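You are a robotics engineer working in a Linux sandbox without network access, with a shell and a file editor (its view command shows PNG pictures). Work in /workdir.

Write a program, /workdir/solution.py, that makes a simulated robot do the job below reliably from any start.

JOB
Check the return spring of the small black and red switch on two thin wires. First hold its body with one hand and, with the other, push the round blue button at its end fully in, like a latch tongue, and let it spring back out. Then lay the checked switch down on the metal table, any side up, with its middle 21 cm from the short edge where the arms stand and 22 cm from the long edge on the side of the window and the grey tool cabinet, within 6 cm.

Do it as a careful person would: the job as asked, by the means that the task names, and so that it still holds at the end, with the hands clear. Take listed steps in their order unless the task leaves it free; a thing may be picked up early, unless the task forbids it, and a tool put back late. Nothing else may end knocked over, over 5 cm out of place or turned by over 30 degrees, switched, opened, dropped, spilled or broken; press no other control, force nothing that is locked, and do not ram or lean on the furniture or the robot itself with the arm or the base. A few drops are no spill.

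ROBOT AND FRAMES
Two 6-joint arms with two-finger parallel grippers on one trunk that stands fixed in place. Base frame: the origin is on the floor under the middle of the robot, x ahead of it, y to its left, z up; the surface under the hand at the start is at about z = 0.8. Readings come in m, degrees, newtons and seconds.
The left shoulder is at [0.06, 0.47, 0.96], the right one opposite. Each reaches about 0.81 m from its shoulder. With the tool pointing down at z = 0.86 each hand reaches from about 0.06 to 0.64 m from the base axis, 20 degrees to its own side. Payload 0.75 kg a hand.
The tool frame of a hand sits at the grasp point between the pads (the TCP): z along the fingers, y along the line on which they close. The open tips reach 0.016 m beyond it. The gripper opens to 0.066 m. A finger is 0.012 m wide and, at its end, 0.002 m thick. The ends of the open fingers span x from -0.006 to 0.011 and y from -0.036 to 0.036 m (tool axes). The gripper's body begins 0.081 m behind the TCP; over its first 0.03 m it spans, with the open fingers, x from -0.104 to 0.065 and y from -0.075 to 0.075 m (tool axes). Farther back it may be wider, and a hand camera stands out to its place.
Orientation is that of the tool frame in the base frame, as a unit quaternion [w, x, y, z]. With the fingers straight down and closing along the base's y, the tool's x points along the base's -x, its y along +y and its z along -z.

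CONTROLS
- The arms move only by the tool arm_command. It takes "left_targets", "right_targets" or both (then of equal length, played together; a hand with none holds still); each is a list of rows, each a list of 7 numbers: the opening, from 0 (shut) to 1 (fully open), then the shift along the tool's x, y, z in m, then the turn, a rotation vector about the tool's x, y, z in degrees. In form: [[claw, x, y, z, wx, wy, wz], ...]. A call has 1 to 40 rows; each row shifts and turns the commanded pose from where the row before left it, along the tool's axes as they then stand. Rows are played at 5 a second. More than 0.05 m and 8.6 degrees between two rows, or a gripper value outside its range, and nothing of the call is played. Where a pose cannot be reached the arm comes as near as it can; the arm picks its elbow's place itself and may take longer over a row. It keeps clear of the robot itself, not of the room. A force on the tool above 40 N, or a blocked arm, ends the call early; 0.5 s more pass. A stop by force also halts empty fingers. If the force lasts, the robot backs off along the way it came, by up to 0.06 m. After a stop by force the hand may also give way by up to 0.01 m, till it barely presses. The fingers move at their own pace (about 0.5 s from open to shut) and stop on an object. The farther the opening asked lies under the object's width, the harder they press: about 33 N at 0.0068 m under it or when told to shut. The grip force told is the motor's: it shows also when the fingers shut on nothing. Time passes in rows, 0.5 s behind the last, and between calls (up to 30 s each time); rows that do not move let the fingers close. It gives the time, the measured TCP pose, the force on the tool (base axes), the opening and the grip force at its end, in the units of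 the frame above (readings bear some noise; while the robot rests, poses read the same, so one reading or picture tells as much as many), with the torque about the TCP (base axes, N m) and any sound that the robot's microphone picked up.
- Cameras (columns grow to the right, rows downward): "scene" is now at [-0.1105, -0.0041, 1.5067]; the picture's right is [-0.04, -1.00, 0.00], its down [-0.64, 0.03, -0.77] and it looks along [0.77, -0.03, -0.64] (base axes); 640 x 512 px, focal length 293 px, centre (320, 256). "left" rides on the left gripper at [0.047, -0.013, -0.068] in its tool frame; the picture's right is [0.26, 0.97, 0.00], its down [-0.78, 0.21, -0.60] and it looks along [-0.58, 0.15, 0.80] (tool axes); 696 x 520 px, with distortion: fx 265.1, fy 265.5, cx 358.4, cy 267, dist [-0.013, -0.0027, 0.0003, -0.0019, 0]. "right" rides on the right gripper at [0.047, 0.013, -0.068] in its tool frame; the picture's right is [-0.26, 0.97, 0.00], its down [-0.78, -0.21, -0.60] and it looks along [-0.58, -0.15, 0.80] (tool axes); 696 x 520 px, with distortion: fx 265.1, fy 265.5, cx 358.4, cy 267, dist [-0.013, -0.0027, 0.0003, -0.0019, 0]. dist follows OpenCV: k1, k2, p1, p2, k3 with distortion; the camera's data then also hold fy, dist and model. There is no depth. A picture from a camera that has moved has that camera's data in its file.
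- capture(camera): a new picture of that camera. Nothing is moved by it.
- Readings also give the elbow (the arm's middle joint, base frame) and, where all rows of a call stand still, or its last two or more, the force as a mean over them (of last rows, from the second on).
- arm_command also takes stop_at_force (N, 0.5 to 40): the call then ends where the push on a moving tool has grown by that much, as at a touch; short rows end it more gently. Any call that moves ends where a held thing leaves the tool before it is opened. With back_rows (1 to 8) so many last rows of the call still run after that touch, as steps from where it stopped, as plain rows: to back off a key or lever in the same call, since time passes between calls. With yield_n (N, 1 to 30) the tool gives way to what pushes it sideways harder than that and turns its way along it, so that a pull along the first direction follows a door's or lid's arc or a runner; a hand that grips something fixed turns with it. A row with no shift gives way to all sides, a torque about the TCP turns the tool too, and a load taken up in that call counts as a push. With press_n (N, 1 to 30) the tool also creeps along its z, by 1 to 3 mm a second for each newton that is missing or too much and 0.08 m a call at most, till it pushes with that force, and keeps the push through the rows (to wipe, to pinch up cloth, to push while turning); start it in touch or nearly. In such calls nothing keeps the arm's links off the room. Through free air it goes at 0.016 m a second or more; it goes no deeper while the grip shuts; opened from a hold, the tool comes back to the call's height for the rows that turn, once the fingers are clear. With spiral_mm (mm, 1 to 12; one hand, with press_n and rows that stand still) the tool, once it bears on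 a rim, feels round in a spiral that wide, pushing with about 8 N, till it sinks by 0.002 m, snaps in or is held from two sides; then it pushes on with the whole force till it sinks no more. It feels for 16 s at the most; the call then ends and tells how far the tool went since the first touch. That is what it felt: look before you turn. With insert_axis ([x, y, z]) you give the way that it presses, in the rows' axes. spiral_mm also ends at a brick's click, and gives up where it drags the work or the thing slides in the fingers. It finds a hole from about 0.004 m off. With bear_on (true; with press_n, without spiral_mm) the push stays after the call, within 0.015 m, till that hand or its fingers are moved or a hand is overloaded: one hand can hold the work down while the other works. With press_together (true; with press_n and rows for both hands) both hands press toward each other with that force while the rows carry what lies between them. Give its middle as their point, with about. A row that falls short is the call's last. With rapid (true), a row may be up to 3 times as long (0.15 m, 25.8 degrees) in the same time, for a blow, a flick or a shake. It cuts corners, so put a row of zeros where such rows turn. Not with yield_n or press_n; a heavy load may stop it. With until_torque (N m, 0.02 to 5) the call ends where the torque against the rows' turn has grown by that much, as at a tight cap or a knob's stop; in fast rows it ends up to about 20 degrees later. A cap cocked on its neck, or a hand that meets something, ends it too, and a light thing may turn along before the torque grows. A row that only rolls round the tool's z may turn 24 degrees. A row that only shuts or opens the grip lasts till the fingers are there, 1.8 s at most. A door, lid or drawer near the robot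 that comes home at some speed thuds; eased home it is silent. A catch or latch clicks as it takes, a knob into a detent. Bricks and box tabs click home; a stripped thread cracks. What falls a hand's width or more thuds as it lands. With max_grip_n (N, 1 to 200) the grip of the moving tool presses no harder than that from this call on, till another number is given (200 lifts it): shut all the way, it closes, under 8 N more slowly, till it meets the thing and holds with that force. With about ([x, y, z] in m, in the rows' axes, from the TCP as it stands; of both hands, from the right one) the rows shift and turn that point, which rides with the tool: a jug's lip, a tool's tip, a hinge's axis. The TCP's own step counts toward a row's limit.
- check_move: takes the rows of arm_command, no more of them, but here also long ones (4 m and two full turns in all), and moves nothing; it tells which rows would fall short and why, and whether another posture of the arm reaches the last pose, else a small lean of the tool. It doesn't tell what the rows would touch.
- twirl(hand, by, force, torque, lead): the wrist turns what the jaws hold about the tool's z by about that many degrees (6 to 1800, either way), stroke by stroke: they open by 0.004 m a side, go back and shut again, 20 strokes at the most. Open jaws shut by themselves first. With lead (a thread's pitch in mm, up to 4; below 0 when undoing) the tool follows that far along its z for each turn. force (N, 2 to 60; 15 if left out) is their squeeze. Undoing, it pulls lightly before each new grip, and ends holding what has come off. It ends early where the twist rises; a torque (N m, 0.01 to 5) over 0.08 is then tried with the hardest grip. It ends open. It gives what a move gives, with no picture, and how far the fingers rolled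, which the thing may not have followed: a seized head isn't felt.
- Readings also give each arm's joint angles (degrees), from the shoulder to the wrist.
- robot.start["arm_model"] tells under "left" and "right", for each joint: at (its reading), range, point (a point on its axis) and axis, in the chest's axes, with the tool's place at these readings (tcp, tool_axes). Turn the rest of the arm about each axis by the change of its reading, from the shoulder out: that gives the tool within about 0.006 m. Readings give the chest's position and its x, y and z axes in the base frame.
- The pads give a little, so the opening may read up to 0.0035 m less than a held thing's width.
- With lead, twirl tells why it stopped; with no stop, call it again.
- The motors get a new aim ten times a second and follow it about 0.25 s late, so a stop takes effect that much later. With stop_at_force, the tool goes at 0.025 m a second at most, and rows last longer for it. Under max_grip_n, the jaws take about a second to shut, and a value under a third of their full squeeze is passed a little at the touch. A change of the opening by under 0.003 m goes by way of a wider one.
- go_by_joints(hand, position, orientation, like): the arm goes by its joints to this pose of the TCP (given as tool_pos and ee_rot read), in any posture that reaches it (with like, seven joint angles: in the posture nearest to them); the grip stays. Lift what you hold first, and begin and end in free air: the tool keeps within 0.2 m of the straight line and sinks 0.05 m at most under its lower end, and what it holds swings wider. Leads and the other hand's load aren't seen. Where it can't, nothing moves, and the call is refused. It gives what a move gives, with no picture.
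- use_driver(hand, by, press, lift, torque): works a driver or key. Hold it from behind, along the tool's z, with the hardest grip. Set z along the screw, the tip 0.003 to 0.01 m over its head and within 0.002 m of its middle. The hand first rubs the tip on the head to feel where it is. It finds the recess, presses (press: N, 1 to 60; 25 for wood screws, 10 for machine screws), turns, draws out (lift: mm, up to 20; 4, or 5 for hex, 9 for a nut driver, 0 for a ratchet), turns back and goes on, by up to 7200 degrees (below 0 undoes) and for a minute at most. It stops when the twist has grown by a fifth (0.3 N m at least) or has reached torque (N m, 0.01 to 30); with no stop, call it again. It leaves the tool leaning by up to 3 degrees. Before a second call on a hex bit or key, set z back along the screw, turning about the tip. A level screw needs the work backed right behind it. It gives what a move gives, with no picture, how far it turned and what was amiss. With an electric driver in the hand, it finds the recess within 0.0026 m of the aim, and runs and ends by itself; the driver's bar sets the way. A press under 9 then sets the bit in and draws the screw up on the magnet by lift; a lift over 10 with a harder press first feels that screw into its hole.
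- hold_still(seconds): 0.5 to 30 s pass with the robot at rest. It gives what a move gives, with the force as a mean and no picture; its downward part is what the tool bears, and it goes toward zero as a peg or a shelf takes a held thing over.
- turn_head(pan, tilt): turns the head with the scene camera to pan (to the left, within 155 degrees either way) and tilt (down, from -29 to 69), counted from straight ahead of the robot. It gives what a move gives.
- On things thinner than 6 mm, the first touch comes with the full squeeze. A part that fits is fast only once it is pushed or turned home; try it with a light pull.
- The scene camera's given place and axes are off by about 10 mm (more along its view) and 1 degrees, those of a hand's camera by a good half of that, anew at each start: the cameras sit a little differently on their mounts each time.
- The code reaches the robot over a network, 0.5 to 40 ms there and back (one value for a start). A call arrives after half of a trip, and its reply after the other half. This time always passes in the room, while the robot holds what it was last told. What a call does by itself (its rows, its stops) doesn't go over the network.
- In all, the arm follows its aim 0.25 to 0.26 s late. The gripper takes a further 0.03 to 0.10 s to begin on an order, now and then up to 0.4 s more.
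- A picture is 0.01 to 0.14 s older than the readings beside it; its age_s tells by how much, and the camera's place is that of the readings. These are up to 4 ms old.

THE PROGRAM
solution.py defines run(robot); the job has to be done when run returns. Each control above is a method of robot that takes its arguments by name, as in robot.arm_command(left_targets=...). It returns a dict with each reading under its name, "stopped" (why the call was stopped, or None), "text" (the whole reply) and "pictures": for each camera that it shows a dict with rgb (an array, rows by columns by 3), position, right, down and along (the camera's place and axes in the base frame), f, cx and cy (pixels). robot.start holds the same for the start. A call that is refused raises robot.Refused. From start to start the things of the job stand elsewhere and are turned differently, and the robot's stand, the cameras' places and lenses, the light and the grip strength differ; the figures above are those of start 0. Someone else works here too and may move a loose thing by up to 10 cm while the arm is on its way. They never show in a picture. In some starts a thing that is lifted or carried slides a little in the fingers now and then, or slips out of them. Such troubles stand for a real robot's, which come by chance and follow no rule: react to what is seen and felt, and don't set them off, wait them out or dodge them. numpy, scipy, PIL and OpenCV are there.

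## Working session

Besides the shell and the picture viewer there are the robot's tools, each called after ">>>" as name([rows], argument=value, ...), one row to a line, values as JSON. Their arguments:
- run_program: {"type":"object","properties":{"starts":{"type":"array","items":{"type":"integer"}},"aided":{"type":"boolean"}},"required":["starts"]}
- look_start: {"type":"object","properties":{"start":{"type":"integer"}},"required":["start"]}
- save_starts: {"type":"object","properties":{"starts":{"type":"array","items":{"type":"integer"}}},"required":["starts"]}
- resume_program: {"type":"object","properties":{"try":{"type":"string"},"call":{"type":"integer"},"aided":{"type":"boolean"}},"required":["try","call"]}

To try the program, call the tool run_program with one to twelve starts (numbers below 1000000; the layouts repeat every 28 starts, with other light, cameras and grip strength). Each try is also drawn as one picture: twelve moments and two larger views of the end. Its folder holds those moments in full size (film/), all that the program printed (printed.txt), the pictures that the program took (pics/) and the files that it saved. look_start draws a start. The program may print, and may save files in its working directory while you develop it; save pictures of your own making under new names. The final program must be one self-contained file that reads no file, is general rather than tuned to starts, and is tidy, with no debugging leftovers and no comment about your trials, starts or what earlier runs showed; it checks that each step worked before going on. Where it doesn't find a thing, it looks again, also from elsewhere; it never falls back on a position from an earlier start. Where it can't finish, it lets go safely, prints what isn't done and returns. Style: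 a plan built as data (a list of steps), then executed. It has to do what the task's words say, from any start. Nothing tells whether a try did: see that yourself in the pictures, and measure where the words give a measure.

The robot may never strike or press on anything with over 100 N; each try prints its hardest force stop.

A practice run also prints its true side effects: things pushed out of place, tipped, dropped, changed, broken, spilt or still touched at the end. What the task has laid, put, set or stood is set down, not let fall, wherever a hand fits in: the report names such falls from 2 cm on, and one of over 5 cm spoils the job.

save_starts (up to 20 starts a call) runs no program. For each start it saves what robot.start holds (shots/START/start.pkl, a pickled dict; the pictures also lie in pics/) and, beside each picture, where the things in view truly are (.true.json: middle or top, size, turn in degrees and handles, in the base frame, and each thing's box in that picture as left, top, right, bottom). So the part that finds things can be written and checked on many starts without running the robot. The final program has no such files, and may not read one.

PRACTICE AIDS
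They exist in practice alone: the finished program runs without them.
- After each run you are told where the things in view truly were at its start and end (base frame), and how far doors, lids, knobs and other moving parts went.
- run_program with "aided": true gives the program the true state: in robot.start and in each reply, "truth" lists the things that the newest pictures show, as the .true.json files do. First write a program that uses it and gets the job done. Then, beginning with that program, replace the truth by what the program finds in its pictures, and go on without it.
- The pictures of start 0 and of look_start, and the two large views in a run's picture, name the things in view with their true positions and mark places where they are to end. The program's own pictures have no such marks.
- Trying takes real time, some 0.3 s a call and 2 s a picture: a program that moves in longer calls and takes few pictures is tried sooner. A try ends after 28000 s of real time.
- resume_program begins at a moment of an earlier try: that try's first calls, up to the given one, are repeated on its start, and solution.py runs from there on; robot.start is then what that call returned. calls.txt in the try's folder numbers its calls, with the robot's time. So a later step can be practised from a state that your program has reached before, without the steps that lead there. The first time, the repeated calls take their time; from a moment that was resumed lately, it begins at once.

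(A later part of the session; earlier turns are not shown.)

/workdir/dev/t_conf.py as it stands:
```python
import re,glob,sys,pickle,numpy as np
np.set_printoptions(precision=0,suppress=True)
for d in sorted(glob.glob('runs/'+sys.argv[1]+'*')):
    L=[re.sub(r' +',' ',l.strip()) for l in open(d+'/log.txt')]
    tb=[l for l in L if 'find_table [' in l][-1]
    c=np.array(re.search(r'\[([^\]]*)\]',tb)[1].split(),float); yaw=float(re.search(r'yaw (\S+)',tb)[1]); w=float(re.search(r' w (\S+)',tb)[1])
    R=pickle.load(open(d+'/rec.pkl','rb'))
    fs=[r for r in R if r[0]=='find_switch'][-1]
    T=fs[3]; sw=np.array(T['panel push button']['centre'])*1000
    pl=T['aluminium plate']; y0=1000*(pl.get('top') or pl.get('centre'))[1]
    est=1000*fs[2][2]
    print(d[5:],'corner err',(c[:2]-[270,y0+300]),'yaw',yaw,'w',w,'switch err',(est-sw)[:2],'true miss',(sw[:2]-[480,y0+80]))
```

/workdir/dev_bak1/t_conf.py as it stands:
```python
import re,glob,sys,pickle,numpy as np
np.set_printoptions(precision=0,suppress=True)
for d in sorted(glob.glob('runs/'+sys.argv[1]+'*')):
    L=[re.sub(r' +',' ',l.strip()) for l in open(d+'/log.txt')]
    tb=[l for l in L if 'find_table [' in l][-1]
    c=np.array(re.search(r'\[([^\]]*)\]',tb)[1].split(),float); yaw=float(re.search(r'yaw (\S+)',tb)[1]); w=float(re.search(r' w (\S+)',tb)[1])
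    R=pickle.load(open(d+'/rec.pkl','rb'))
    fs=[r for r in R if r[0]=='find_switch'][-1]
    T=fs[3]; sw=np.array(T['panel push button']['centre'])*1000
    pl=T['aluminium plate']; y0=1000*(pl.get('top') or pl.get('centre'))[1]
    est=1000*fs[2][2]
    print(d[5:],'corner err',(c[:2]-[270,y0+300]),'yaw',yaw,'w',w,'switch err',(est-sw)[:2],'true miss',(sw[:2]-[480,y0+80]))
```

```bash
cd /workdir && ./st.sh 012; python3 dev/t_conf.py 012
```

```text
--- 012_start12
1.11(z+0) 
  check x.x. left f1 l-5 r-5 s-0 c0.3/3.8 b -76/123>130/156>-120/198 1.44(z-3) 1.52(z-2) H(0,-1,0)l-0 H(1,0,-1)l1 d0.1 d0.1 PUSH <click@47> d-0.0 H(-1,0,1)l0 STOP@57:l H(-0,-0,2)l7 STOP@60:l H(-1,-2,8)TAUT24 H(-0,-0,1)l1 STOP@64:l H(0,-0,0)TAUT24 H(0,0,0)l-1 1.26(z+0) TROUBLE 1.25(z+0) 
  place xxxx left f0 l8 r0 s-0 c0.0/3.6 b -62/140>-30/179 1.58(z-4) 1.53(z-2) H(2,-2,2)l1 H(-0,2,-4)l5 STOP@86:l H(0,-1,-2)TAUT20 H(1,1,-4)l4 1.27(z+0) Fmax 40
--- 012_start14
1.25(z+0) 
  check x.x. left f1 l30 r10 s-0 c1.2/5.1 b -72/182>100/173>-106/190 1.67(z-6) 1.59(z-4) H(-0,1,2)l-0 H(0,0,0)l1 H(-0,0,-0)l-0 d0.4 d0.1 PUSH <click@52> d0.5 H(1,0,4)l-0 H(0,0,-0)l-1 H(0,-0,1)l1 H(-0,-0,-0)l1 1.42(z+0) Fmax 38
--- 012_start3
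1.19(z+0) 
  fetch xxxx left f0 l-36 r-5 s10 c0.8/1.9 b -4/180>-120/182 1.61(z-4) 1.55(z-3) 1.48(z-2) H(-2,-2,5)l3 H(-1,-1,5)l-0 H(0,0,2)l0 H(0,1,-0)l0 1.26(z+0) 
  check xxx. left f1 l-0 r0 s-0 c0.0/3.7 b -93/134>136/183>-107/190 1.65(z-5) 1.65(z-5) 1.65(z-4) H(-9,-2,0)l8 STOP@57:l STOP@58:l H(0,-0,-0)TAUT23 STOP@60:l H(0,0,-5)l1 d-0.1 TROUBLE STOP@69:l STOP@70:l STOP@71:l H(1,-7,-7)TAUT-1 STOP@73:l H(1,-0,-8)TAUT-3 H(-0,-4,-13)TAUT-1 H(0,0,-1) 1.11(z+0) 
  check xxx. left f1 l-0 r10 s-0 c0.5/6.8 b 178/130>127/155>28/180 1.58(z+3) 1.61(z+2) 1.64(z+3) H(2,0,4)l0 d0.2 d0.2 PUSH <click@109> BNONE d0.1 STOP@119:l H(-0,4,-13)TAUT67 STOP@121:l STOP@122:l H(1,6,-99)TAUT14 TROUBLE H(-5,-9,42)TAUT2 H(-0,-1,-3)l-2 1.30(z+0) 
  place xxx. left f0 l-8 r0 s-0 c0.0/3.1 b -92/105>-62/173 1.56(z-3) 1.60(z-1) 1.61(z-2) H(0,0,-2)l5 STOP@152:l STOP@153:l STOP@154:l H(-0,-0,-3)TAUT19 H(-0,-0,-1)l1 STOP@158:l H(0,-0,0)l7 STOP@160:l H(0,0,1)TAUT19 H(0,-0,-1)l1 1.34(z+0) TROUBLE 1.33(z+0) 
  place xxxx left f0 l-0 r0 s-0 c0.0/3.5 b -67/143>-32/179 1.54(z-4) 1.60(z-4) 1.58(z-2) STOP@182:l STOP@183:l H(1,-2,-2)TAUT14 H(-0,-0,0)l5 STOP@187:l H(0,1,-1)TAUT21 H(-0,0,-1)l2 H(0,0,1)l-1 1.25(z+0) TROUBLE 1.26(z+0) 
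  place xxxx left f0 l4 r0 s-0 c0.0/3.5 b -26/101>-32/179 1.54(z-2) 1.47(z-2) 1.42(z-0) H(2,-3,-4)l2 H(-1,0,1)l3 STOP@220:l H(1,-3,16)TAUT5 H(-0,-0,4)l1 1.38(z+0) Fmax 40
--- 012_start31
1.21(z+0) 
  fetch xxxx left f0 l-36 r-5 s-0 c0.7/1.7 b -5/177>-120/182 1.55(z-4) 1.45(z-2) H(-3,-1,1)l3 H(1,-1,-4)l0 H(-1,1,17)TAUT2 H(-0,-0,0)l0 1.31(z+0) 
  check xxxx left f1 l5 r0 s-0 c0.0/7.3 b -95/159>156/171>28/180 1.67(z-6) 1.56(z-4) H(-1,-1,-0)l6 H(0,0,0)TAUT18 H(-0,-0,0)l-1 d-0.1 d-0.1 PUSH STOP@64:r d0.2 d0.0 d0.2 PUSH <click@99> d0.7 H(-1,-2,13)TAUT2 H(0,1,-1)l-1 H(-0,-0,1)l1 STOP@114:l H(2,0,11)TAUT12 H(-0,2,0)l0 1.33(z+0) TROUBLE 1.34(z+0) 
  place xxxx left f0 l-0 r0 s-0 c0.0/3.5 b -30/156>-32/179 1.61(z-5) 1.59(z-3) H(1,-3,-3)l-1 H(1,-1,1)l4 STOP@138:l H(-0,-0,-1)TAUT17 H(-1,0,-0)l1 1.06(z+0) TROUBLE 1.12(z+0) 
  place xxx. left f1 l36 r5 s10 c0.8/4.4 b -74/168>28/180 1.44(z+4) 
  place xxx. left f1 l40 r10 s10 c1.6/5.3 b -67/165>28/180 1.30(z+1) 
  place xxx. left f1 l40 r20 s20 c3.9/7.6 b -80/161>28/180 1.19(z+2) 
  place xxx. left f1 l40 r20 s30 c6.5/10.2 b -81/158>28/180 1.16(z+1) 
  place xxxx left f0 l-36 r10 s-0 c1.3/5.5 b -22/166>28/180 1.15(z+1) 
  place xxxx left f0 l-32 r0 s-10 c0.5/5.0 b -15/139>28/180 1.07(z+3) 0.92(z+5) H(-1,2,14)TAUT1 STOP@175:l STOP@176:l H(0,-2,-3)l-0 1.16(z+0) Fmax 37
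--- 012_start40
1.04(z+0) 
  check x.x. left f1 l0 r-5 s-0 c0.4/3.8 b -74/123>129/156>-122/199 1.60(z-4) 1.50(z-2) H(-1,-0,1)l-2 H(-1,-0,1)l2 d-0.0 d0.0 PUSH <click@50> d0.1 H(1,-0,-1)l-1 STOP@60:l H(-0,-1,5)l9 STOP@63:l H(-1,-2,9)TAUT27 H(-0,0,2)l5 STOP@67:l STOP@68:l H(-0,-0,1)TAUT25 H(-1,-1,2)l-3 1.26(z+0) TROUBLE 1.25(z+0) 
  place x.x. left f1 l8 r0 s-0 c0.0/2.2 b -74/117>-62/165 1.67(z-4) 1.64(z-2) H(-0,-1,-0)l3 STOP@91:l STOP@92:l H(0,0,-1)TAUT19 H(0,1,0)l4 STOP@96:l H(-0,-0,0)l8 STOP@98:l H(0,0,-0)TAUT23 H(0,0,-0)l-0 1.19(z+0) Fmax 36
--- 012_start59
1.09(z+0) 
  fetch xxxx left f0 l-36 r-5 s10 c1.0/2.0 b 3/173>-120/182 1.55(z-3) 1.47(z-2) H(-5,-3,4)l1 H(1,0,-1)l-3 H(-0,0,1)l1 STOP@35:l H(-1,2,34)TAUT7 H(-0,-1,-0)l4 1.17(z+0) 
  check xxxx left f1 l-0 r0 s-0 c0.1/7.1 b -119/156>156/171>28/180 1.50(z-5) 0.96(z-3) H(-0,-0,2)TAUT12 H(-1,-0,1)l4 d-0.1 TROUBLE STOP@63:l H(-0,0,-7)TAUT51 STOP@65:l H(0,2,-26)TAUT21 STOP@67:l H(1,1,-2)l1 H(-2,-2,10) 0.97(z+0) 
  check xxxx left f1 l15 r10 s-0 c1.7/8.0 b -157/138>127/155>28/180 1.40(z+3) 1.36(z+4) STOP@91:l STOP@92:l H(-2,11,-4)TAUT22 STOP@94:l STOP@95:l H(-0,1,-6)l5 d0.0 d0.1 PUSH <click@108> STOP@109:r d0.7 d-0.0 d0.1 PUSH <click@137> d0.2 STOP@145:l STOP@146:l H(1,1,-6)TAUT77 STOP@148:l H(-0,2,-8)TAUT48 H(-17,4,-61)TAUT-1 STOP@153:l H(-1,-1,-1)TAUT16 H(2,0,-1)l2 1.12(z+0) TROUBLE 1.18(z+0) 
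  place xxxx left f1 l24 r0 s-0 c0.2/3.9 b -162/134>28/180 1.49(z+8) 1.48(z+8) 1.51(z+8) STOP@178:l STOP@179:l H(-0,5,-11)TAUT103 STOP@181:l STOP@182:l H(-1,2,-22)TAUT66 H(-3,13,-63)TAUT14 STOP@187:l H(-2,2,-6)TAUT29 STOP@189:l H(1,-0,0)l7 STOP@191:l 0.87(z+0) TROUBLE 0.87(z+0) 
  place xxxx left f0 l-4 r0 s-0 c0.0/3.9 b -180/161>-32/179 1.25(z-3) 1.13(z-1) STOP@207:l STOP@208:l H(0,-2,4)TAUT31 H(-2,-3,-6)l-3 H(1,-1,1)l1 H(1,-1,-18)TAUT6 H(-0,-0,-0)l4 0.93(z+0) Fmax 38
--- 012_start6
1.01(z+0) 
  check xxxx right f1 l25 r-5 s-0 c0.3/4.2 b 20/127>-99/172>-121/221 1.51(z-6) 
  check xxxx right f0 l20 r0 s-0 c0.1/5.0 b 47/146>-99/172>-106/216 1.60(z-5) 1.51(z-4) H(-1,-0,1)l0 H(0,-0,-0)l0 H(-0,0,1)l0 d-0.0 d0.4 PUSH <click@55> d0.6 H(-1,0,-2)l-1 H(0,0,2)l-0 H(0,-0,-1)l-0 H(-1,-0,2)l0 H(1,0,-2)l-0 1.20(z+0) Fmax 34
--- 012_start8
1.07(z+0) 
  check xxxx right f1 l30 r-10 s-0 c1.0/5.0 b 48/141>-155/171>-107/216 1.54(z-7) 1.58(z-5) H(-2,-2,7)l1 H(0,0,-1)l-0 H(-0,0,-0)l0 d0.3 d-0.1 PUSH <click@52> d0.0 H(0,0,-0)l-0 H(-1,-0,1)l0 H(1,0,-1)l0 H(-0,-1,0)l3 H(-0,1,0)l2 1.25(z+0) Fmax 35
012_start12 corner err [ -9. -22.] yaw 2.0 w 0.701 switch err [-10. -14.] true miss [ 15. -34.]
012_start14 corner err [4. 0.] yaw 1.0 w 0.711 switch err [7. 2.] true miss [10. -4.]
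012_start3 corner err [ 8. -6.] yaw 0.0 w 0.717 switch err [ 14. -11.] true miss [ 8. -4.]
012_start31 corner err [ 2. -4.] yaw 0.0 w 0.714 switch err [ 4. -7.] true miss [ 13. -14.]
012_start40 corner err [ 2. -8.] yaw 0.0 w 0.699 switch err [-1. -4.] true miss [ 32. -33.]
012_start59 corner err [  6. -12.] yaw 0.0 w 0.711 switch err [ 8. -7.] true miss [ 28. -23.]
012_start6 corner err [ 5. -9.] yaw 0.0 w 0.696 switch err [ 1. -1.] true miss [ 11. -13.]
012_start8 corner err [ 2. -8.] yaw 0.0 w 0.702 switch err [-3. -4.] true miss [  8. -14.]
```

```bash
cd /workdir && ls && cat dev/p4_plan.py
```

```text
__pycache__
build.sh
crop.py
dev
dev_bak1
lg.sh
mont.py
pics
runs
shots
solution.py
st.sh
start0
summ.py
v
zoom.py
# ---------------------------------------------------------------- choosing grasps and poses

# A grasp: its cost, the arm, and the tool's pose in the switch's frame before (grip) and after (hold) it shuts.
Grasp = namedtuple("Grasp", "cost arm grip hold")
# What to do with a grasp: where to hold the switch for the check (or None), where to lay it,
# and whether that is its final place.
Errand = namedtuple("Errand", "cost grasp check rest final")

CARRY_HEIGHT = 0.035
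HOVER = 0.055
STAND_OFF = 0.04


def lying(point, yaw):
    return Pose([point[0], point[1], AXIS_Z], turn(Z, yaw))


def backed(tool, distance):
    return tool.shifted(-distance * tool.R[:, 2])


def hovering(tool, distance=HOVER):
    """The tool drawn off a grasp, halfway between straight up and straight back."""
    return tool.shifted(distance * unit(Z - tool.R[:, 2]))


def button_face(switch):
    """The button's face, with z pointing into the switch and x downward."""
    return Pose(switch.outer(BUTTON_FACE), axes_along(-switch.R[:, 0], -Z))


def pushing_tool(face, gap):
    """The tool with its shut fingertips a gap before the middle of the button."""
    return Pose(face.outer(-FINGERTIP - gap * Z), face.R)


def watching_tool(face, arm):
    """The tool a little above and beside the button, where its shut fingers hide none of it."""
    return pushing_tool(face, STAND_OFF).shifted(face.R @ [-0.025, -0.05 * np.sign(arm.shoulder[1]), 0])


def grip_pose(flip, lean, roll, skew):
    """The tool on the switch's body. It leans toward the wires; with flip its camera is on the button's side."""
    R = turn(Z, skew) @ turn(X, roll) @ turn(Y, -lean) @ turn(Z, 180 * flip) @ FINGERS_DOWN
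    grip = Pose(BODY - R @ PINCH, R)
    tips = grip.outer(FINGERTIP + list(product((-0.005, 0.005), (-0.035, 0.035), (0,))))
    return grip.shifted(Z * max(0, TABLE_Z + 0.005 - AXIS_Z - tips[:, 2].min()))


def squared(grip):
    """The tool's pose in the switch's frame once the pads have centred the switch and turned it square."""
    switch = grip.inverse()
    x, y = unit(switch.R[:, 0] * [1, 0, 1]), Y * np.sign(switch.R[1, 1])
    return Pose(switch.p * [1, 0, 1], np.column_stack([x, y, np.cross(x, y)])).inverse()


def room_to_push(hold):
    """The gap between the corners of the hand that holds and the hand that pushes."""
    pusher = pushing_tool(button_face(Pose(np.zeros(3), np.eye(3))), -BUTTON_TRAVEL)
    return np.linalg.norm(hold.outer(HAND_CORNERS) - pusher.outer(HAND_CORNERS)[:, None], axis=2).min()


def grip_choices(leans, rolls, skews):
    choices = []
    for flip, lean, roll, skew in product((0, 1), leans, rolls, skews):
        grip = grip_pose(flip, lean, roll, skew)
        camera_dip = max(0, -grip.R[2, 0] - 0.3)
        cost = (lean / 60) ** 2 + (roll / 15) ** 2 + (skew / 20) ** 2 + (camera_dip / 0.4) ** 2
        choices.append(Grasp(cost, None, grip, squared(grip)))
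    return choices


FIRM_GRIPS = [choice._replace(cost=choice.cost + 10 * max(0, 0.05 - choice.hold.R[0, 2]) ** 2)
              for choice in grip_choices(range(-10, 41, 5), range(-10, 11, 5), [0])
              if room_to_push(choice.hold) > 0.055]
ANY_GRIPS = grip_choices(range(-52, 53, 4), range(-20, 21, 5), range(-30, 31, 10))


def by_cost(things):
    return sorted(things, key=lambda thing: thing.cost)


def cheapest(poses, cost):
    costs = [cost(pose) for pose in poses]
    return min(costs), poses[int(np.argmin(costs))]


def grasps(arms, switch, choices):
    """The grasps of a lying switch that the arms can make, cheapest first."""
    found = []
    for arm, choice in product(arms, choices):
        tool = switch @ choice.grip
        cost = choice.cost + arm.strain(tool)
        if cost < np.inf:
            cost += 0.5 * (arm.strain(hovering(tool)) + arm.strain(tool.shifted(0.01 * Z)))
        if cost < np.inf:
            found.append(choice._replace(cost=cost, arm=arm))
    return by_cost(found)


def best_errand(errands):
    return next((errand for errand in by_cost(errands) if errand.cost < np.inf), None)


def holding_tool(arm, switch, hold):
    """The tool that holds the switch at a pose; if the arm can't do that, the switch is tipped as little as it must."""
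    bottom = switch.outer(PART_POINTS)[:, 2].min()
    for angle in sorted(range(-90, 91, 5), key=abs):
        tipped = Pose(switch.p, switch.R @ turn(Y, angle))
        tool = tipped.shifted(Z * (bottom - tipped.outer(PART_POINTS)[:, 2].min())) @ hold
        if arm.strain(tool) < np.inf:
            return tool
    raise Trouble(f"the {arm.name} arm cannot bring the switch there")


class Wires:
    """The switch's wires. Where they run along or under it they can be caught at its side, which shortens them."""

    # Where a wire may come free of the switch: first its own bend behind the switch, then the catches.
    EXITS = np.array([WIRE_END - 0.012 * X] + [part + side * Y for part in (BODY, COLLAR) for side in (-0.015, 0.015)])

    def __init__(self, outlet):
        self.outlet, self.worry = outlet, 0.2
        self.suspect = np.arange(len(self.EXITS)) == 0

    def spans(self, switch):
        return np.linalg.norm(switch.outer(self.EXITS) - self.outlet, axis=1)

    def lengths(self, switch):
        """How long a wire has to be to run by way of each exit."""
        return np.abs(self.EXITS[:, 0] - WIRE_END[0]) + self.spans(switch)

    def length(self, switch):
        return self.lengths(switch)[self.suspect].max()

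    def inward(self, switch):
        return unit((self.outlet - switch.p) * [1, 1, 0])

    def passed(self, switch):
        """The catches that the wires pass on their way to the outlet."""
        return self.spans(switch) < self.spans(switch)[0] - 0.015

    def note_reached(self, switch):
        self.suspect[1:] &= self.lengths(switch)[1:] < WIRE_REACH[1]

    def note_lying(self, switch):
        self.suspect |= self.passed(switch)
        self.note_reached(switch)

    def note_taut(self, switch):
        if self.lengths(switch)[0] < 0.9 * WIRE_REACH[0]:
            self.suspect |= self.length(switch) < 0.9 * WIRE_REACH[0]
            self.worry = 1.0

    def strain(self, switch):
        free, caught = (np.array([self.lengths(switch)[0], self.length(switch)]) / WIRE_REACH[0]) ** 6
        return free + self.worry * (caught - free)

    def feelers(self, switch):
        """Poses that lead out to this one in short steps, from as far as the wires surely reach."""
        shortfalls = np.arange(0, np.clip(self.length(switch) - WIRE_REACH[0] + 0.005, 0.001, 0.07), 0.015)
        return [switch.shifted(shortfall * self.inward(switch)) for shortfall in shortfalls[::-1]]

    def winding(self, grasp, start, end):
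        """Long turns twist the wires, and sweeping the switch's far end past their outlet winds them round it."""
        moved = grasp.arm.joints(end @ grasp.hold) - grasp.arm.joints(start @ grasp.grip)
        outlets = np.array([switch.inner(self.outlet) for switch in (start, end)])
        first, last = np.degrees(np.arctan2(outlets[:, 1], outlets[:, 0]))
        turned = nearest_angle(end.yaw - start.yaw, moved[0] - moved[5])
        bearings = np.cos(np.radians(np.linspace(first, nearest_angle(last, first - turned), 20)))
        past_button = bearings.max() - bearings[0] if bearings.max() > max(0.97, bearings[-1] + 0.2) else 0
        past_tail = bearings[0] - bearings.min() if bearings.min() < min(-0.97, bearings[-1] - 0.1) else 0
        return (moved[5] / 200) ** 2 + 4 * min(past_button, 1) + 2 * past_tail * self.suspect[-2:].all()


class Planner:
    """Weighs grasps and poses by the strain that they put on the arms and the wires."""

    def __init__(self, rig, table):
        self.rig, self.table, self.place = rig, table, table.spot(*PLACE)
        self.wires = Wires(table.spot(*WIRE_OUTLET))
        self.holders = [arm for arm in rig.arms
                        if np.linalg.norm(self.place - arm.shoulder) < arm.upper + arm.fore + 0.08]

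    def check_poses(self, pusher):
        """Poses low over the table with the button raised toward the hand that pushes, each with its cost."""
        poses = {}
        for along, across, yaw, pitch in product((0.19, 0.22, 0.25), (0.23, 0.27, 0.31, 0.35),
                                                 (90, 110, 130), (22, 32, 42)):
            pose = Pose(self.table.spot(along, across) + CARRY_HEIGHT * Z,
                        turn(Z, np.sign(pusher.shoulder[1]) * yaw) @ turn(Y, -pitch))
            face = button_face(pose)
            poses[pose] = (self.wires.strain(pose) + ((pitch - 32) / 60) ** 2 + ((along - 0.2) / 0.08) ** 2
                           + 3 * pusher.strain(pushing_tool(face, -0.025)) + pusher.strain(watching_tool(face, pusher)))
        return poses

    def final_rests(self):
        poses = [lying(self.place, yaw) for yaw in range(0, 360, 15)]
        return {pose: self.wires.strain(pose) for pose in poses}

    def handy_rests(self):
        """Poses between the outlet and the robot from which a hand can take the switch firmly, each with its cost."""
        poses = {}
        for bearing, out, aside in product((170, 185, 200), (0.085, 0.12), range(-180, 180, 15)):
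            pose = lying(self.wires.outlet + out * turn(Z, bearing)[:, 0], bearing + aside)
            poses[pose] = (self.wires.strain(pose) + (aside / 150) ** 2
                           + 3 * np.any(self.wires.passed(pose) & ~self.wires.suspect)
                           + min(choice.cost + 2 * arm.strain(pose @ choice.grip)
                                 for arm, choice in product(self.holders, FIRM_GRIPS)))
        return poses

    def best_move(self, grasp, start, poses):
        """Which of the poses (each with its cost) the grasp brings the switch to most easily, and at what cost."""
        def cost(pose):
            strain = poses[pose] + 2 * grasp.arm.strain(pose @ grasp.hold)
            return strain + self.wires.winding(grasp, start, pose) if strain < np.inf else strain

        return cheapest(list(poses), cost)

    def check_errand(self, switch):
        """A firm grasp in which the switch can be checked and then laid at its place, or None."""
        errands, rests = [], self.final_rests()
        for arm in self.holders:
            checks = self.check_poses(self.rig.other(arm))
            for grasp in grasps([arm], switch, FIRM_GRIPS)[:40]:
                check_cost, check = self.best_move(grasp, switch, checks)
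                rest_cost, rest = self.best_move(grasp, check, rests)
                errands.append(Errand(grasp.cost + check_cost + rest_cost, grasp, check, rest, True))
        return best_errand(errands)

    def move_errand(self, switch, final):
        """Any grasp that brings the switch to its place (final) or to where it is handier, or None."""
        errands, rests = [], self.final_rests() if final else self.handy_rests()
        for grasp in grasps(self.rig.arms, switch, ANY_GRIPS)[:100]:
            cost, rest = self.best_move(grasp, switch, rests)
            errands.append(Errand(grasp.cost + cost, grasp, None, rest, final))
        return best_errand(errands)

    def errand(self, switch, checked):
        """What to do next with the lying switch, or None if no hand reaches it."""
        self.wires.note_lying(switch)
        direct = self.move_errand(switch, final=True) if checked else self.check_errand(switch)
        return direct or self.move_errand(switch, final=False)

    def nearest_rest(self, arm, hold, checked):
        """Where to set the held switch down at once: off the outlet, and off its place till it is checked."""
        switch = arm.pose @ hold.inverse()

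        def cost(pose):
            amiss = [0.06 - np.linalg.norm(pose.p - self.wires.outlet),
                     0 if checked else PLACE_TOLERANCE + 0.02 - np.linalg.norm(pose.p - self.place)]
            return (min(arm.strain(pose @ hold), 5) + self.wires.strain(pose) + (pose.distance(switch) / 0.05) ** 2
                    + np.sum(np.maximum(amiss, 0) / 0.01))

        shifts = np.linspace(-0.06, 0.06, 13)
        return cheapest([lying(switch.p + [x, y, 0], switch.yaw) for x, y in product(shifts, shifts)], cost)[1]
```

```bash
cd /workdir && cat dev/p5_job.py
```

```text
# ---------------------------------------------------------------- the job

class Job:
    """What is known and done so far, and the actions that the steps of the plan are made of."""

    HEAD_POSES = [(0, 48), (12, 55), (-12, 42)]
    CLEAR_Z = TABLE_Z + 0.16

    def __init__(self, robot):
        self.rig = Rig(robot)
        self.head_mount = self.table = self.planner = None
        self.sighting = self.errand = self.hold = self.lying_z = None
        self.calibrated = self.checked = self.laid = self.confirmed = False
        self.lookouts = deque([partial(self.head_view, *pose) for pose in self.HEAD_POSES]
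                              + [partial(self.hand_view, arm) for arm in self.rig.arms])

    @property
    def holder(self):
        return self.errand.grasp.arm

    @property
    def held(self):
        return self.errand is not None and self.errand.final and self.holder.holding

    # Moving an empty hand

    def rise(self, arm):
        if arm.pose.p[2] < self.CLEAR_Z - 0.03:
            away = hovering(arm.pose)
            arm.move(away, away.shifted(Z * max(0, self.CLEAR_Z - away.p[2])))

    def park(self, arm):
        spot = Pose(arm.shoulder * [1, 1.06, 1] + [0.24, 0, 0.09], FINGERS_DOWN)
        if arm.pose.distance(spot) > 0.05:
            self.rise(arm)
            arm.swing(spot)

    def go_to(self, arm, goal):
        if not arm.pose.near(goal, 0.10, 45):
            self.rise(arm)
            away = backed(goal, 0.02)
            arm.swing(away.shifted(Z * max(0, self.CLEAR_Z - away.p[2])))
        arm.move(goal)

    def go_over_table(self, arm, along, height, lean=0):
        self.park(self.rig.other(arm))
        spot = self.table.spot(along, self.table.width / 2) + 0.1 * arm.shoulder * Y + height * Z
        self.go_to(arm, Pose(spot, turn(Y, lean) @ FINGERS_DOWN))

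    # Looking

    def head_view(self, pan, tilt):
        for arm in self.rig.arms:
            self.park(arm)
        if not np.allclose(self.rig.reading["head pan, tilt"], [pan, tilt], atol=1):
            self.rig.call("turn_head", pan=pan, tilt=tilt)
            self.rig.call("hold_still", seconds=0.5)
        return View(self.rig.picture("scene"), self.head_mount)

    def hand_view(self, arm):
        self.go_over_table(arm, 0.14, 0.24, -20)
        return arm.look()

    def survey(self):
        for pose in self.HEAD_POSES:
            table = find_table(self.head_view(*pose))
            if table:
                self.table, self.planner = table, Planner(self.rig, table)
                return
        raise Trouble("the table's edges were not found")

    def calibrate(self):
        """Find how the cameras really sit, from how they see the open fingers over the table."""
        head_errors = []
        for arm in self.rig.arms:
            arm.set_opening(arm.FULL_OPENING)
            for along, lean in ((0.13, 0), (0.10, 10), (0.16, -10)):
                self.go_over_table(arm, along, 0.093, lean)
                arm.mount = find_mount(View(self.rig.picture(arm.name)), arm.pose, arm.opening)
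                if arm.mount:
                    break
            else:
                raise Trouble(f"the {arm.name} camera does not show the fingers clearly")
            head_errors.append(find_head_error(View(self.rig.picture("scene")), arm.pose, arm.opening))
        head_errors = [error for error in head_errors if error is not None]
        if head_errors:
            self.head_mount = Pose(np.zeros(3), turn(np.mean(head_errors, axis=0), 1))
        self.survey()
        self.calibrated = True

    def locate(self):
        """Where the switch lies, looking from one place after another until it is found."""
        for _ in range(len(self.lookouts)):
            self.sighting = find_switch(self.lookouts[0](), self.table.spot(*WIRE_OUTLET), 0.24)
            if self.sighting:
                return lying(self.sighting.pose.p, self.sighting.pose.yaw)
            self.lookouts.rotate(-1)
        raise Trouble("the switch was not found")

    def see_switch(self, arm, expected):
        """Where the hand's camera sees the switch lie. Its height partly makes up for the error of the arm's reading."""
        self.sighting = find_switch(arm.look(), expected.p, 0.13, self.sighting)
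        if self.sighting is None:
            self.lookouts.rotate(-1)
            raise Trouble("the switch is not where it was seen")
        seen = self.sighting.pose
        return lying(seen.p, seen.yaw).shifted(0.6 * np.clip(seen.p[2] - AXIS_Z, -0.008, 0.012) * Z)

    def see_hold(self):
        """Where the held switch is now; it may have slid or swivelled between the pads."""
        view = self.holder.look()
        self.check_hold()
        self.hold = find_hold(view, self.holder.pose, self.hold) or self.hold
        return self.holder.pose @ self.hold.inverse()

    def see_button(self, pusher, expected, spread):
        """The button's face and how deep it seems to sit; if it doesn't show, look again from farther back."""
        for _ in range(3):
            view = pusher.look()
            self.check_hold()
            face = find_button(view, expected, spread)
            if face:
                return face, button_depth(view, face)
            pusher.move(backed(pusher.pose, 0.015), speed=0.05)
            spread = 20
        raise Trouble("the blue button was not found")

    # Taking, carrying and setting down

    def choose(self, switch):
        errand = self.planner.errand(switch, self.checked)
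        if errand is None:
            self.lookouts.rotate(-1)
            raise Trouble("no hand can reach the switch")
        return errand

    def straddle(self):
        """Bring a hand's open fingers round the switch's body, following the switch if it has moved."""
        switch = self.locate()
        self.errand = self.choose(switch)
        for _ in range(6):
            arm, grip = self.holder, self.errand.grasp.grip
            self.park(self.rig.other(arm))
            self.go_to(arm, hovering(switch @ grip))
            seen = self.see_switch(arm, switch)
            if seen.near(switch, 0.012, 10):
                switch = seen
                arm.move(hovering(switch @ grip, 0.7 * HOVER), switch @ grip, speed=0.05)
                seen = self.see_switch(arm, switch)
                if seen.near(switch, 0.012, 12):
                    arm.settle(seen @ grip, 0.003)
                    if arm.pose.distance(seen @ grip) < 0.008:
                        return seen
                arm.move(hovering(arm.pose))
            if not seen.near(switch, 0.03, 20) or arm.strain(seen @ grip) == np.inf:
                self.errand = self.choose(seen)
            switch = seen
        raise Trouble("the fingers could not be set round the switch")

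    def pick(self):
        switch = self.straddle()
        self.holder.set_opening(0, rests=3)
        self.hold, self.lying_z = squared(switch.inverse() @ self.holder.pose), switch.p[2]
        least, most = (0.029, 0.042) if self.errand.check else (0.022, 0.055)
        if not least < self.holder.opening < most:
            self.holder.set_opening(self.holder.FULL_OPENING)
            raise Trouble("the fingers did not close squarely on the switch")

    def check_hold(self):
        if not self.holder.holding:
            raise Trouble("the switch slipped out of the fingers")

    def sweep(self, switch):
        """Move the switch to a pose, low but clear of the table. Tells by how much its wires hold it back."""
        arm, wires = self.holder, self.planner.wires
        goal = holding_tool(arm, switch, self.hold)
        wanted = goal @ self.hold.inverse()
        outline = np.vstack([self.hold.inner(PART_POINTS), HAND_CORNERS])
        lifted = arm.pose.shifted(Z * max(0, goal.p[2] - arm.pose.p[2]))
        way = [pose.shifted(Z * max(0, TABLE_Z + 0.02 - pose.outer(outline)[:, 2].min()))
               for pose in arm.between(lifted, goal, 4)[:-1]]
        with suppress(Stall):
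            arm.move(lifted, *way, goal, speed=0.06)
        seen = self.see_hold()
        lag = (seen.p - wanted.p) @ wires.inward(switch)
        if lag < 0.011 and seen.near(wanted, 0.025, 12):
            wires.note_reached(seen)
            return 0
        wires.note_taut(seen)
        return np.clip(lag, 0.005, 0.025)

    def carry(self, switch):
        """Feel a way out to a pose, giving way if the wires hold the switch back. Tells the pose it has got to."""
        *feelers, goal = self.planner.wires.feelers(switch)
        for switch in [pose for pose in feelers if self.holder.strain(pose @ self.hold) < np.inf] + [goal]:
            lag = self.sweep(switch)
            if lag:
                break
        for _ in range(2):
            if lag:
                switch = switch.shifted(lag * self.planner.wires.inward(switch))
                lag = self.sweep(switch)
        if lag:
            raise Stall("the wires hold the switch back")
        return switch

    def lower(self, rest):
        """Lower the switch till the table bears it, and only then let go."""
        arm = self.holder
        goal = holding_tool(arm, rest, self.hold).shifted((self.lying_z - AXIS_Z) * Z)
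        for depth in (0.004, 0.008, 0.012):
            with suppress(Stall):
                arm.move(goal.shifted(-depth * Z), speed=0.04, free=False)
            if arm.pose.p[2] < goal.p[2] + depth - 0.002:
                arm.set_opening(arm.FULL_OPENING, rests=2)
                self.rise(arm)
                return
        raise Stall("the switch does not come down on the table")

    def set_down(self, rest, height=CARRY_HEIGHT):
        self.lower(self.carry(rest.shifted(height * Z)).shifted(-height * Z))

    def take_hold(self):
        """Grip the switch's body; if it lies too awkwardly for that, first bring it to a better spot."""
        for _ in range(3):
            self.pick()
            if self.errand.final:
                return
            self.set_down(self.errand.rest)
        raise Trouble("the switch could not be brought to where a hand can hold it firmly")

    # Checking the spring

    def aim(self, pusher, face):
        """Bring the shut fingertips close before the middle of the button."""
        for gap, spread in [(0.025, 1)] + [(0.011, 1)] * 4:
            pusher.settle(pushing_tool(face, gap), 0.0015)
            face, _ = self.see_button(pusher, face, spread)
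            tip = face.inner(pusher.pose.outer(FINGERTIP))
            if np.hypot(*tip[:2]) < 0.003 and tip[2] > -0.014:
                return face
        raise Trouble("the fingertips could not be set before the button")

    def push_home(self, pusher, face, braced):
        """Push until the button has clicked and then sinks no more. Tells whether it did.

        Braced, the holding hand leans against the fingertips: friction can stop an outstretched arm too early.
        """
        inward, steps_past_click, relaxed = face.R[:, 2], 0, self.holder.aim
        pusher.move(pushing_tool(face, 0), speed=0.02, free=False)
        clicked = self.rig.heard("click")
        for _ in range(10):
            before = (pusher.pose.p - self.holder.pose.p) @ inward
            stopped = self.holder.press(-0.005 * inward) if braced else pusher.press(0.005 * inward)
            self.check_hold()
            sunk = (pusher.pose.p - self.holder.pose.p) @ inward - before
            steps_past_click += clicked
            clicked = clicked or self.rig.heard("click")
            if stopped or steps_past_click >= 2 and sunk < 0.0007:
                break
        if braced:
            self.holder.press(self.holder.tool(relaxed).p - self.holder.tool(self.holder.aim).p)
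        return steps_past_click >= 2

    def check_spring(self):
        """Push the button fully in with the other hand, draw back, and see that it has come out again."""
        pusher = self.rig.other(self.holder)
        pusher.set_opening(0)
        self.carry(self.errand.check)
        face = button_face(self.holder.pose @ self.hold.inverse())
        try:
            self.go_to(pusher, watching_tool(face, pusher))
            for braced in (False, True, False):
                face, _ = self.see_button(pusher, face, 10)
                if pusher.strain(pushing_tool(face, 0)) == np.inf:
                    raise Trouble("the switch sits askew in the fingers")
                pusher.settle(watching_tool(face, pusher), 0.006)
                face, depth_before = self.see_button(pusher, face, 5)
                face = self.aim(pusher, face)
                pushed = self.push_home(pusher, face, braced)
                pusher.move(pushing_tool(face, 0.02), watching_tool(face, pusher), speed=0.05, free=False)
                face, depth_after = self.see_button(pusher, face, 0.5)
                if pushed and depth_after - depth_before < 0.6 * BUTTON_TRAVEL:
                    self.checked = True
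                    return
            raise Trouble("the button did not spring back" if pushed else "the button did not go fully in")
        finally:
            self.park(pusher)
            pusher.set_opening(pusher.FULL_OPENING)

    # Finishing

    def lay_down(self):
        """Set the switch down at its place. If its wires stop it short, turn it so that they reach farther."""
        try:
            for _ in range(2):
                _, rest = self.planner.best_move(self.errand.grasp, self.holder.pose @ self.hold.inverse(),
                                                 self.planner.final_rests())
                reached = self.carry(rest.shifted(CARRY_HEIGHT * Z)).shifted(-CARRY_HEIGHT * Z)
                if reached.distance(rest) < 0.4 * PLACE_TOLERANCE:
                    break
            self.lower(reached)
        except Stall:
            self.let_go()
        self.laid = True

    def confirm(self):
        miss = np.linalg.norm(self.table.edge_distances(self.locate().p) - PLACE)
        if miss > 0.75 * PLACE_TOLERANCE:
            self.laid = False
            raise Trouble(f"the switch lies {100 * miss:.0f} cm from its place")
        for arm in self.rig.arms:
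            self.park(arm)
        self.confirmed = True

    def let_go(self):
        """Set the switch down if it is held, open both hands and take them clear."""
        troubles = suppress(Trouble, self.rig.robot.Refused)
        for arm in sorted(self.rig.arms, key=lambda arm: arm.holding):
            if arm.holding:
                with troubles:
                    self.set_down(self.planner.nearest_rest(arm, self.hold, self.checked), 0.02)
            if arm.holding:
                with troubles:
                    switch = self.see_hold()
                    self.lower(lying(switch.p, switch.yaw))
            with troubles:
                arm.set_opening(arm.FULL_OPENING, rests=2)
                self.park(arm)


# ---------------------------------------------------------------- the plan

Step = namedtuple("Step", "what act done")

PLAN = [
    Step("find the table", Job.survey, lambda job: job.table is not None),
    Step("calibrate the cameras", Job.calibrate, lambda job: job.calibrated),
    Step("hold the switch's body", Job.take_hold, lambda job: job.held or job.laid),
    Step("push the blue button in and let it spring back", Job.check_spring, lambda job: job.checked),
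    Step("lay the switch at its place", Job.lay_down, lambda job: job.laid),
    Step("see it lie there with the hands clear", Job.confirm, lambda job: job.confirmed),
]
ATTEMPTS = 10


def run(robot):
    """Carry out the plan; after any trouble, let go and take up the steps that are still open."""
    job = Job(robot)
    for _ in range(ATTEMPTS):
        try:
            for step in PLAN:
                if not step.done(job):
                    step.act(job)
        except (Trouble, robot.Refused) as trouble:
            print(f"Could not {step.what}: {trouble}.")
            job.let_go()
        else:
            print("Done: the button went fully in and sprang back, and the switch lies at its place.")
            return
    print("Not done: " + "; ".join(step.what for step in PLAN if not step.done(job)) + ".")
```

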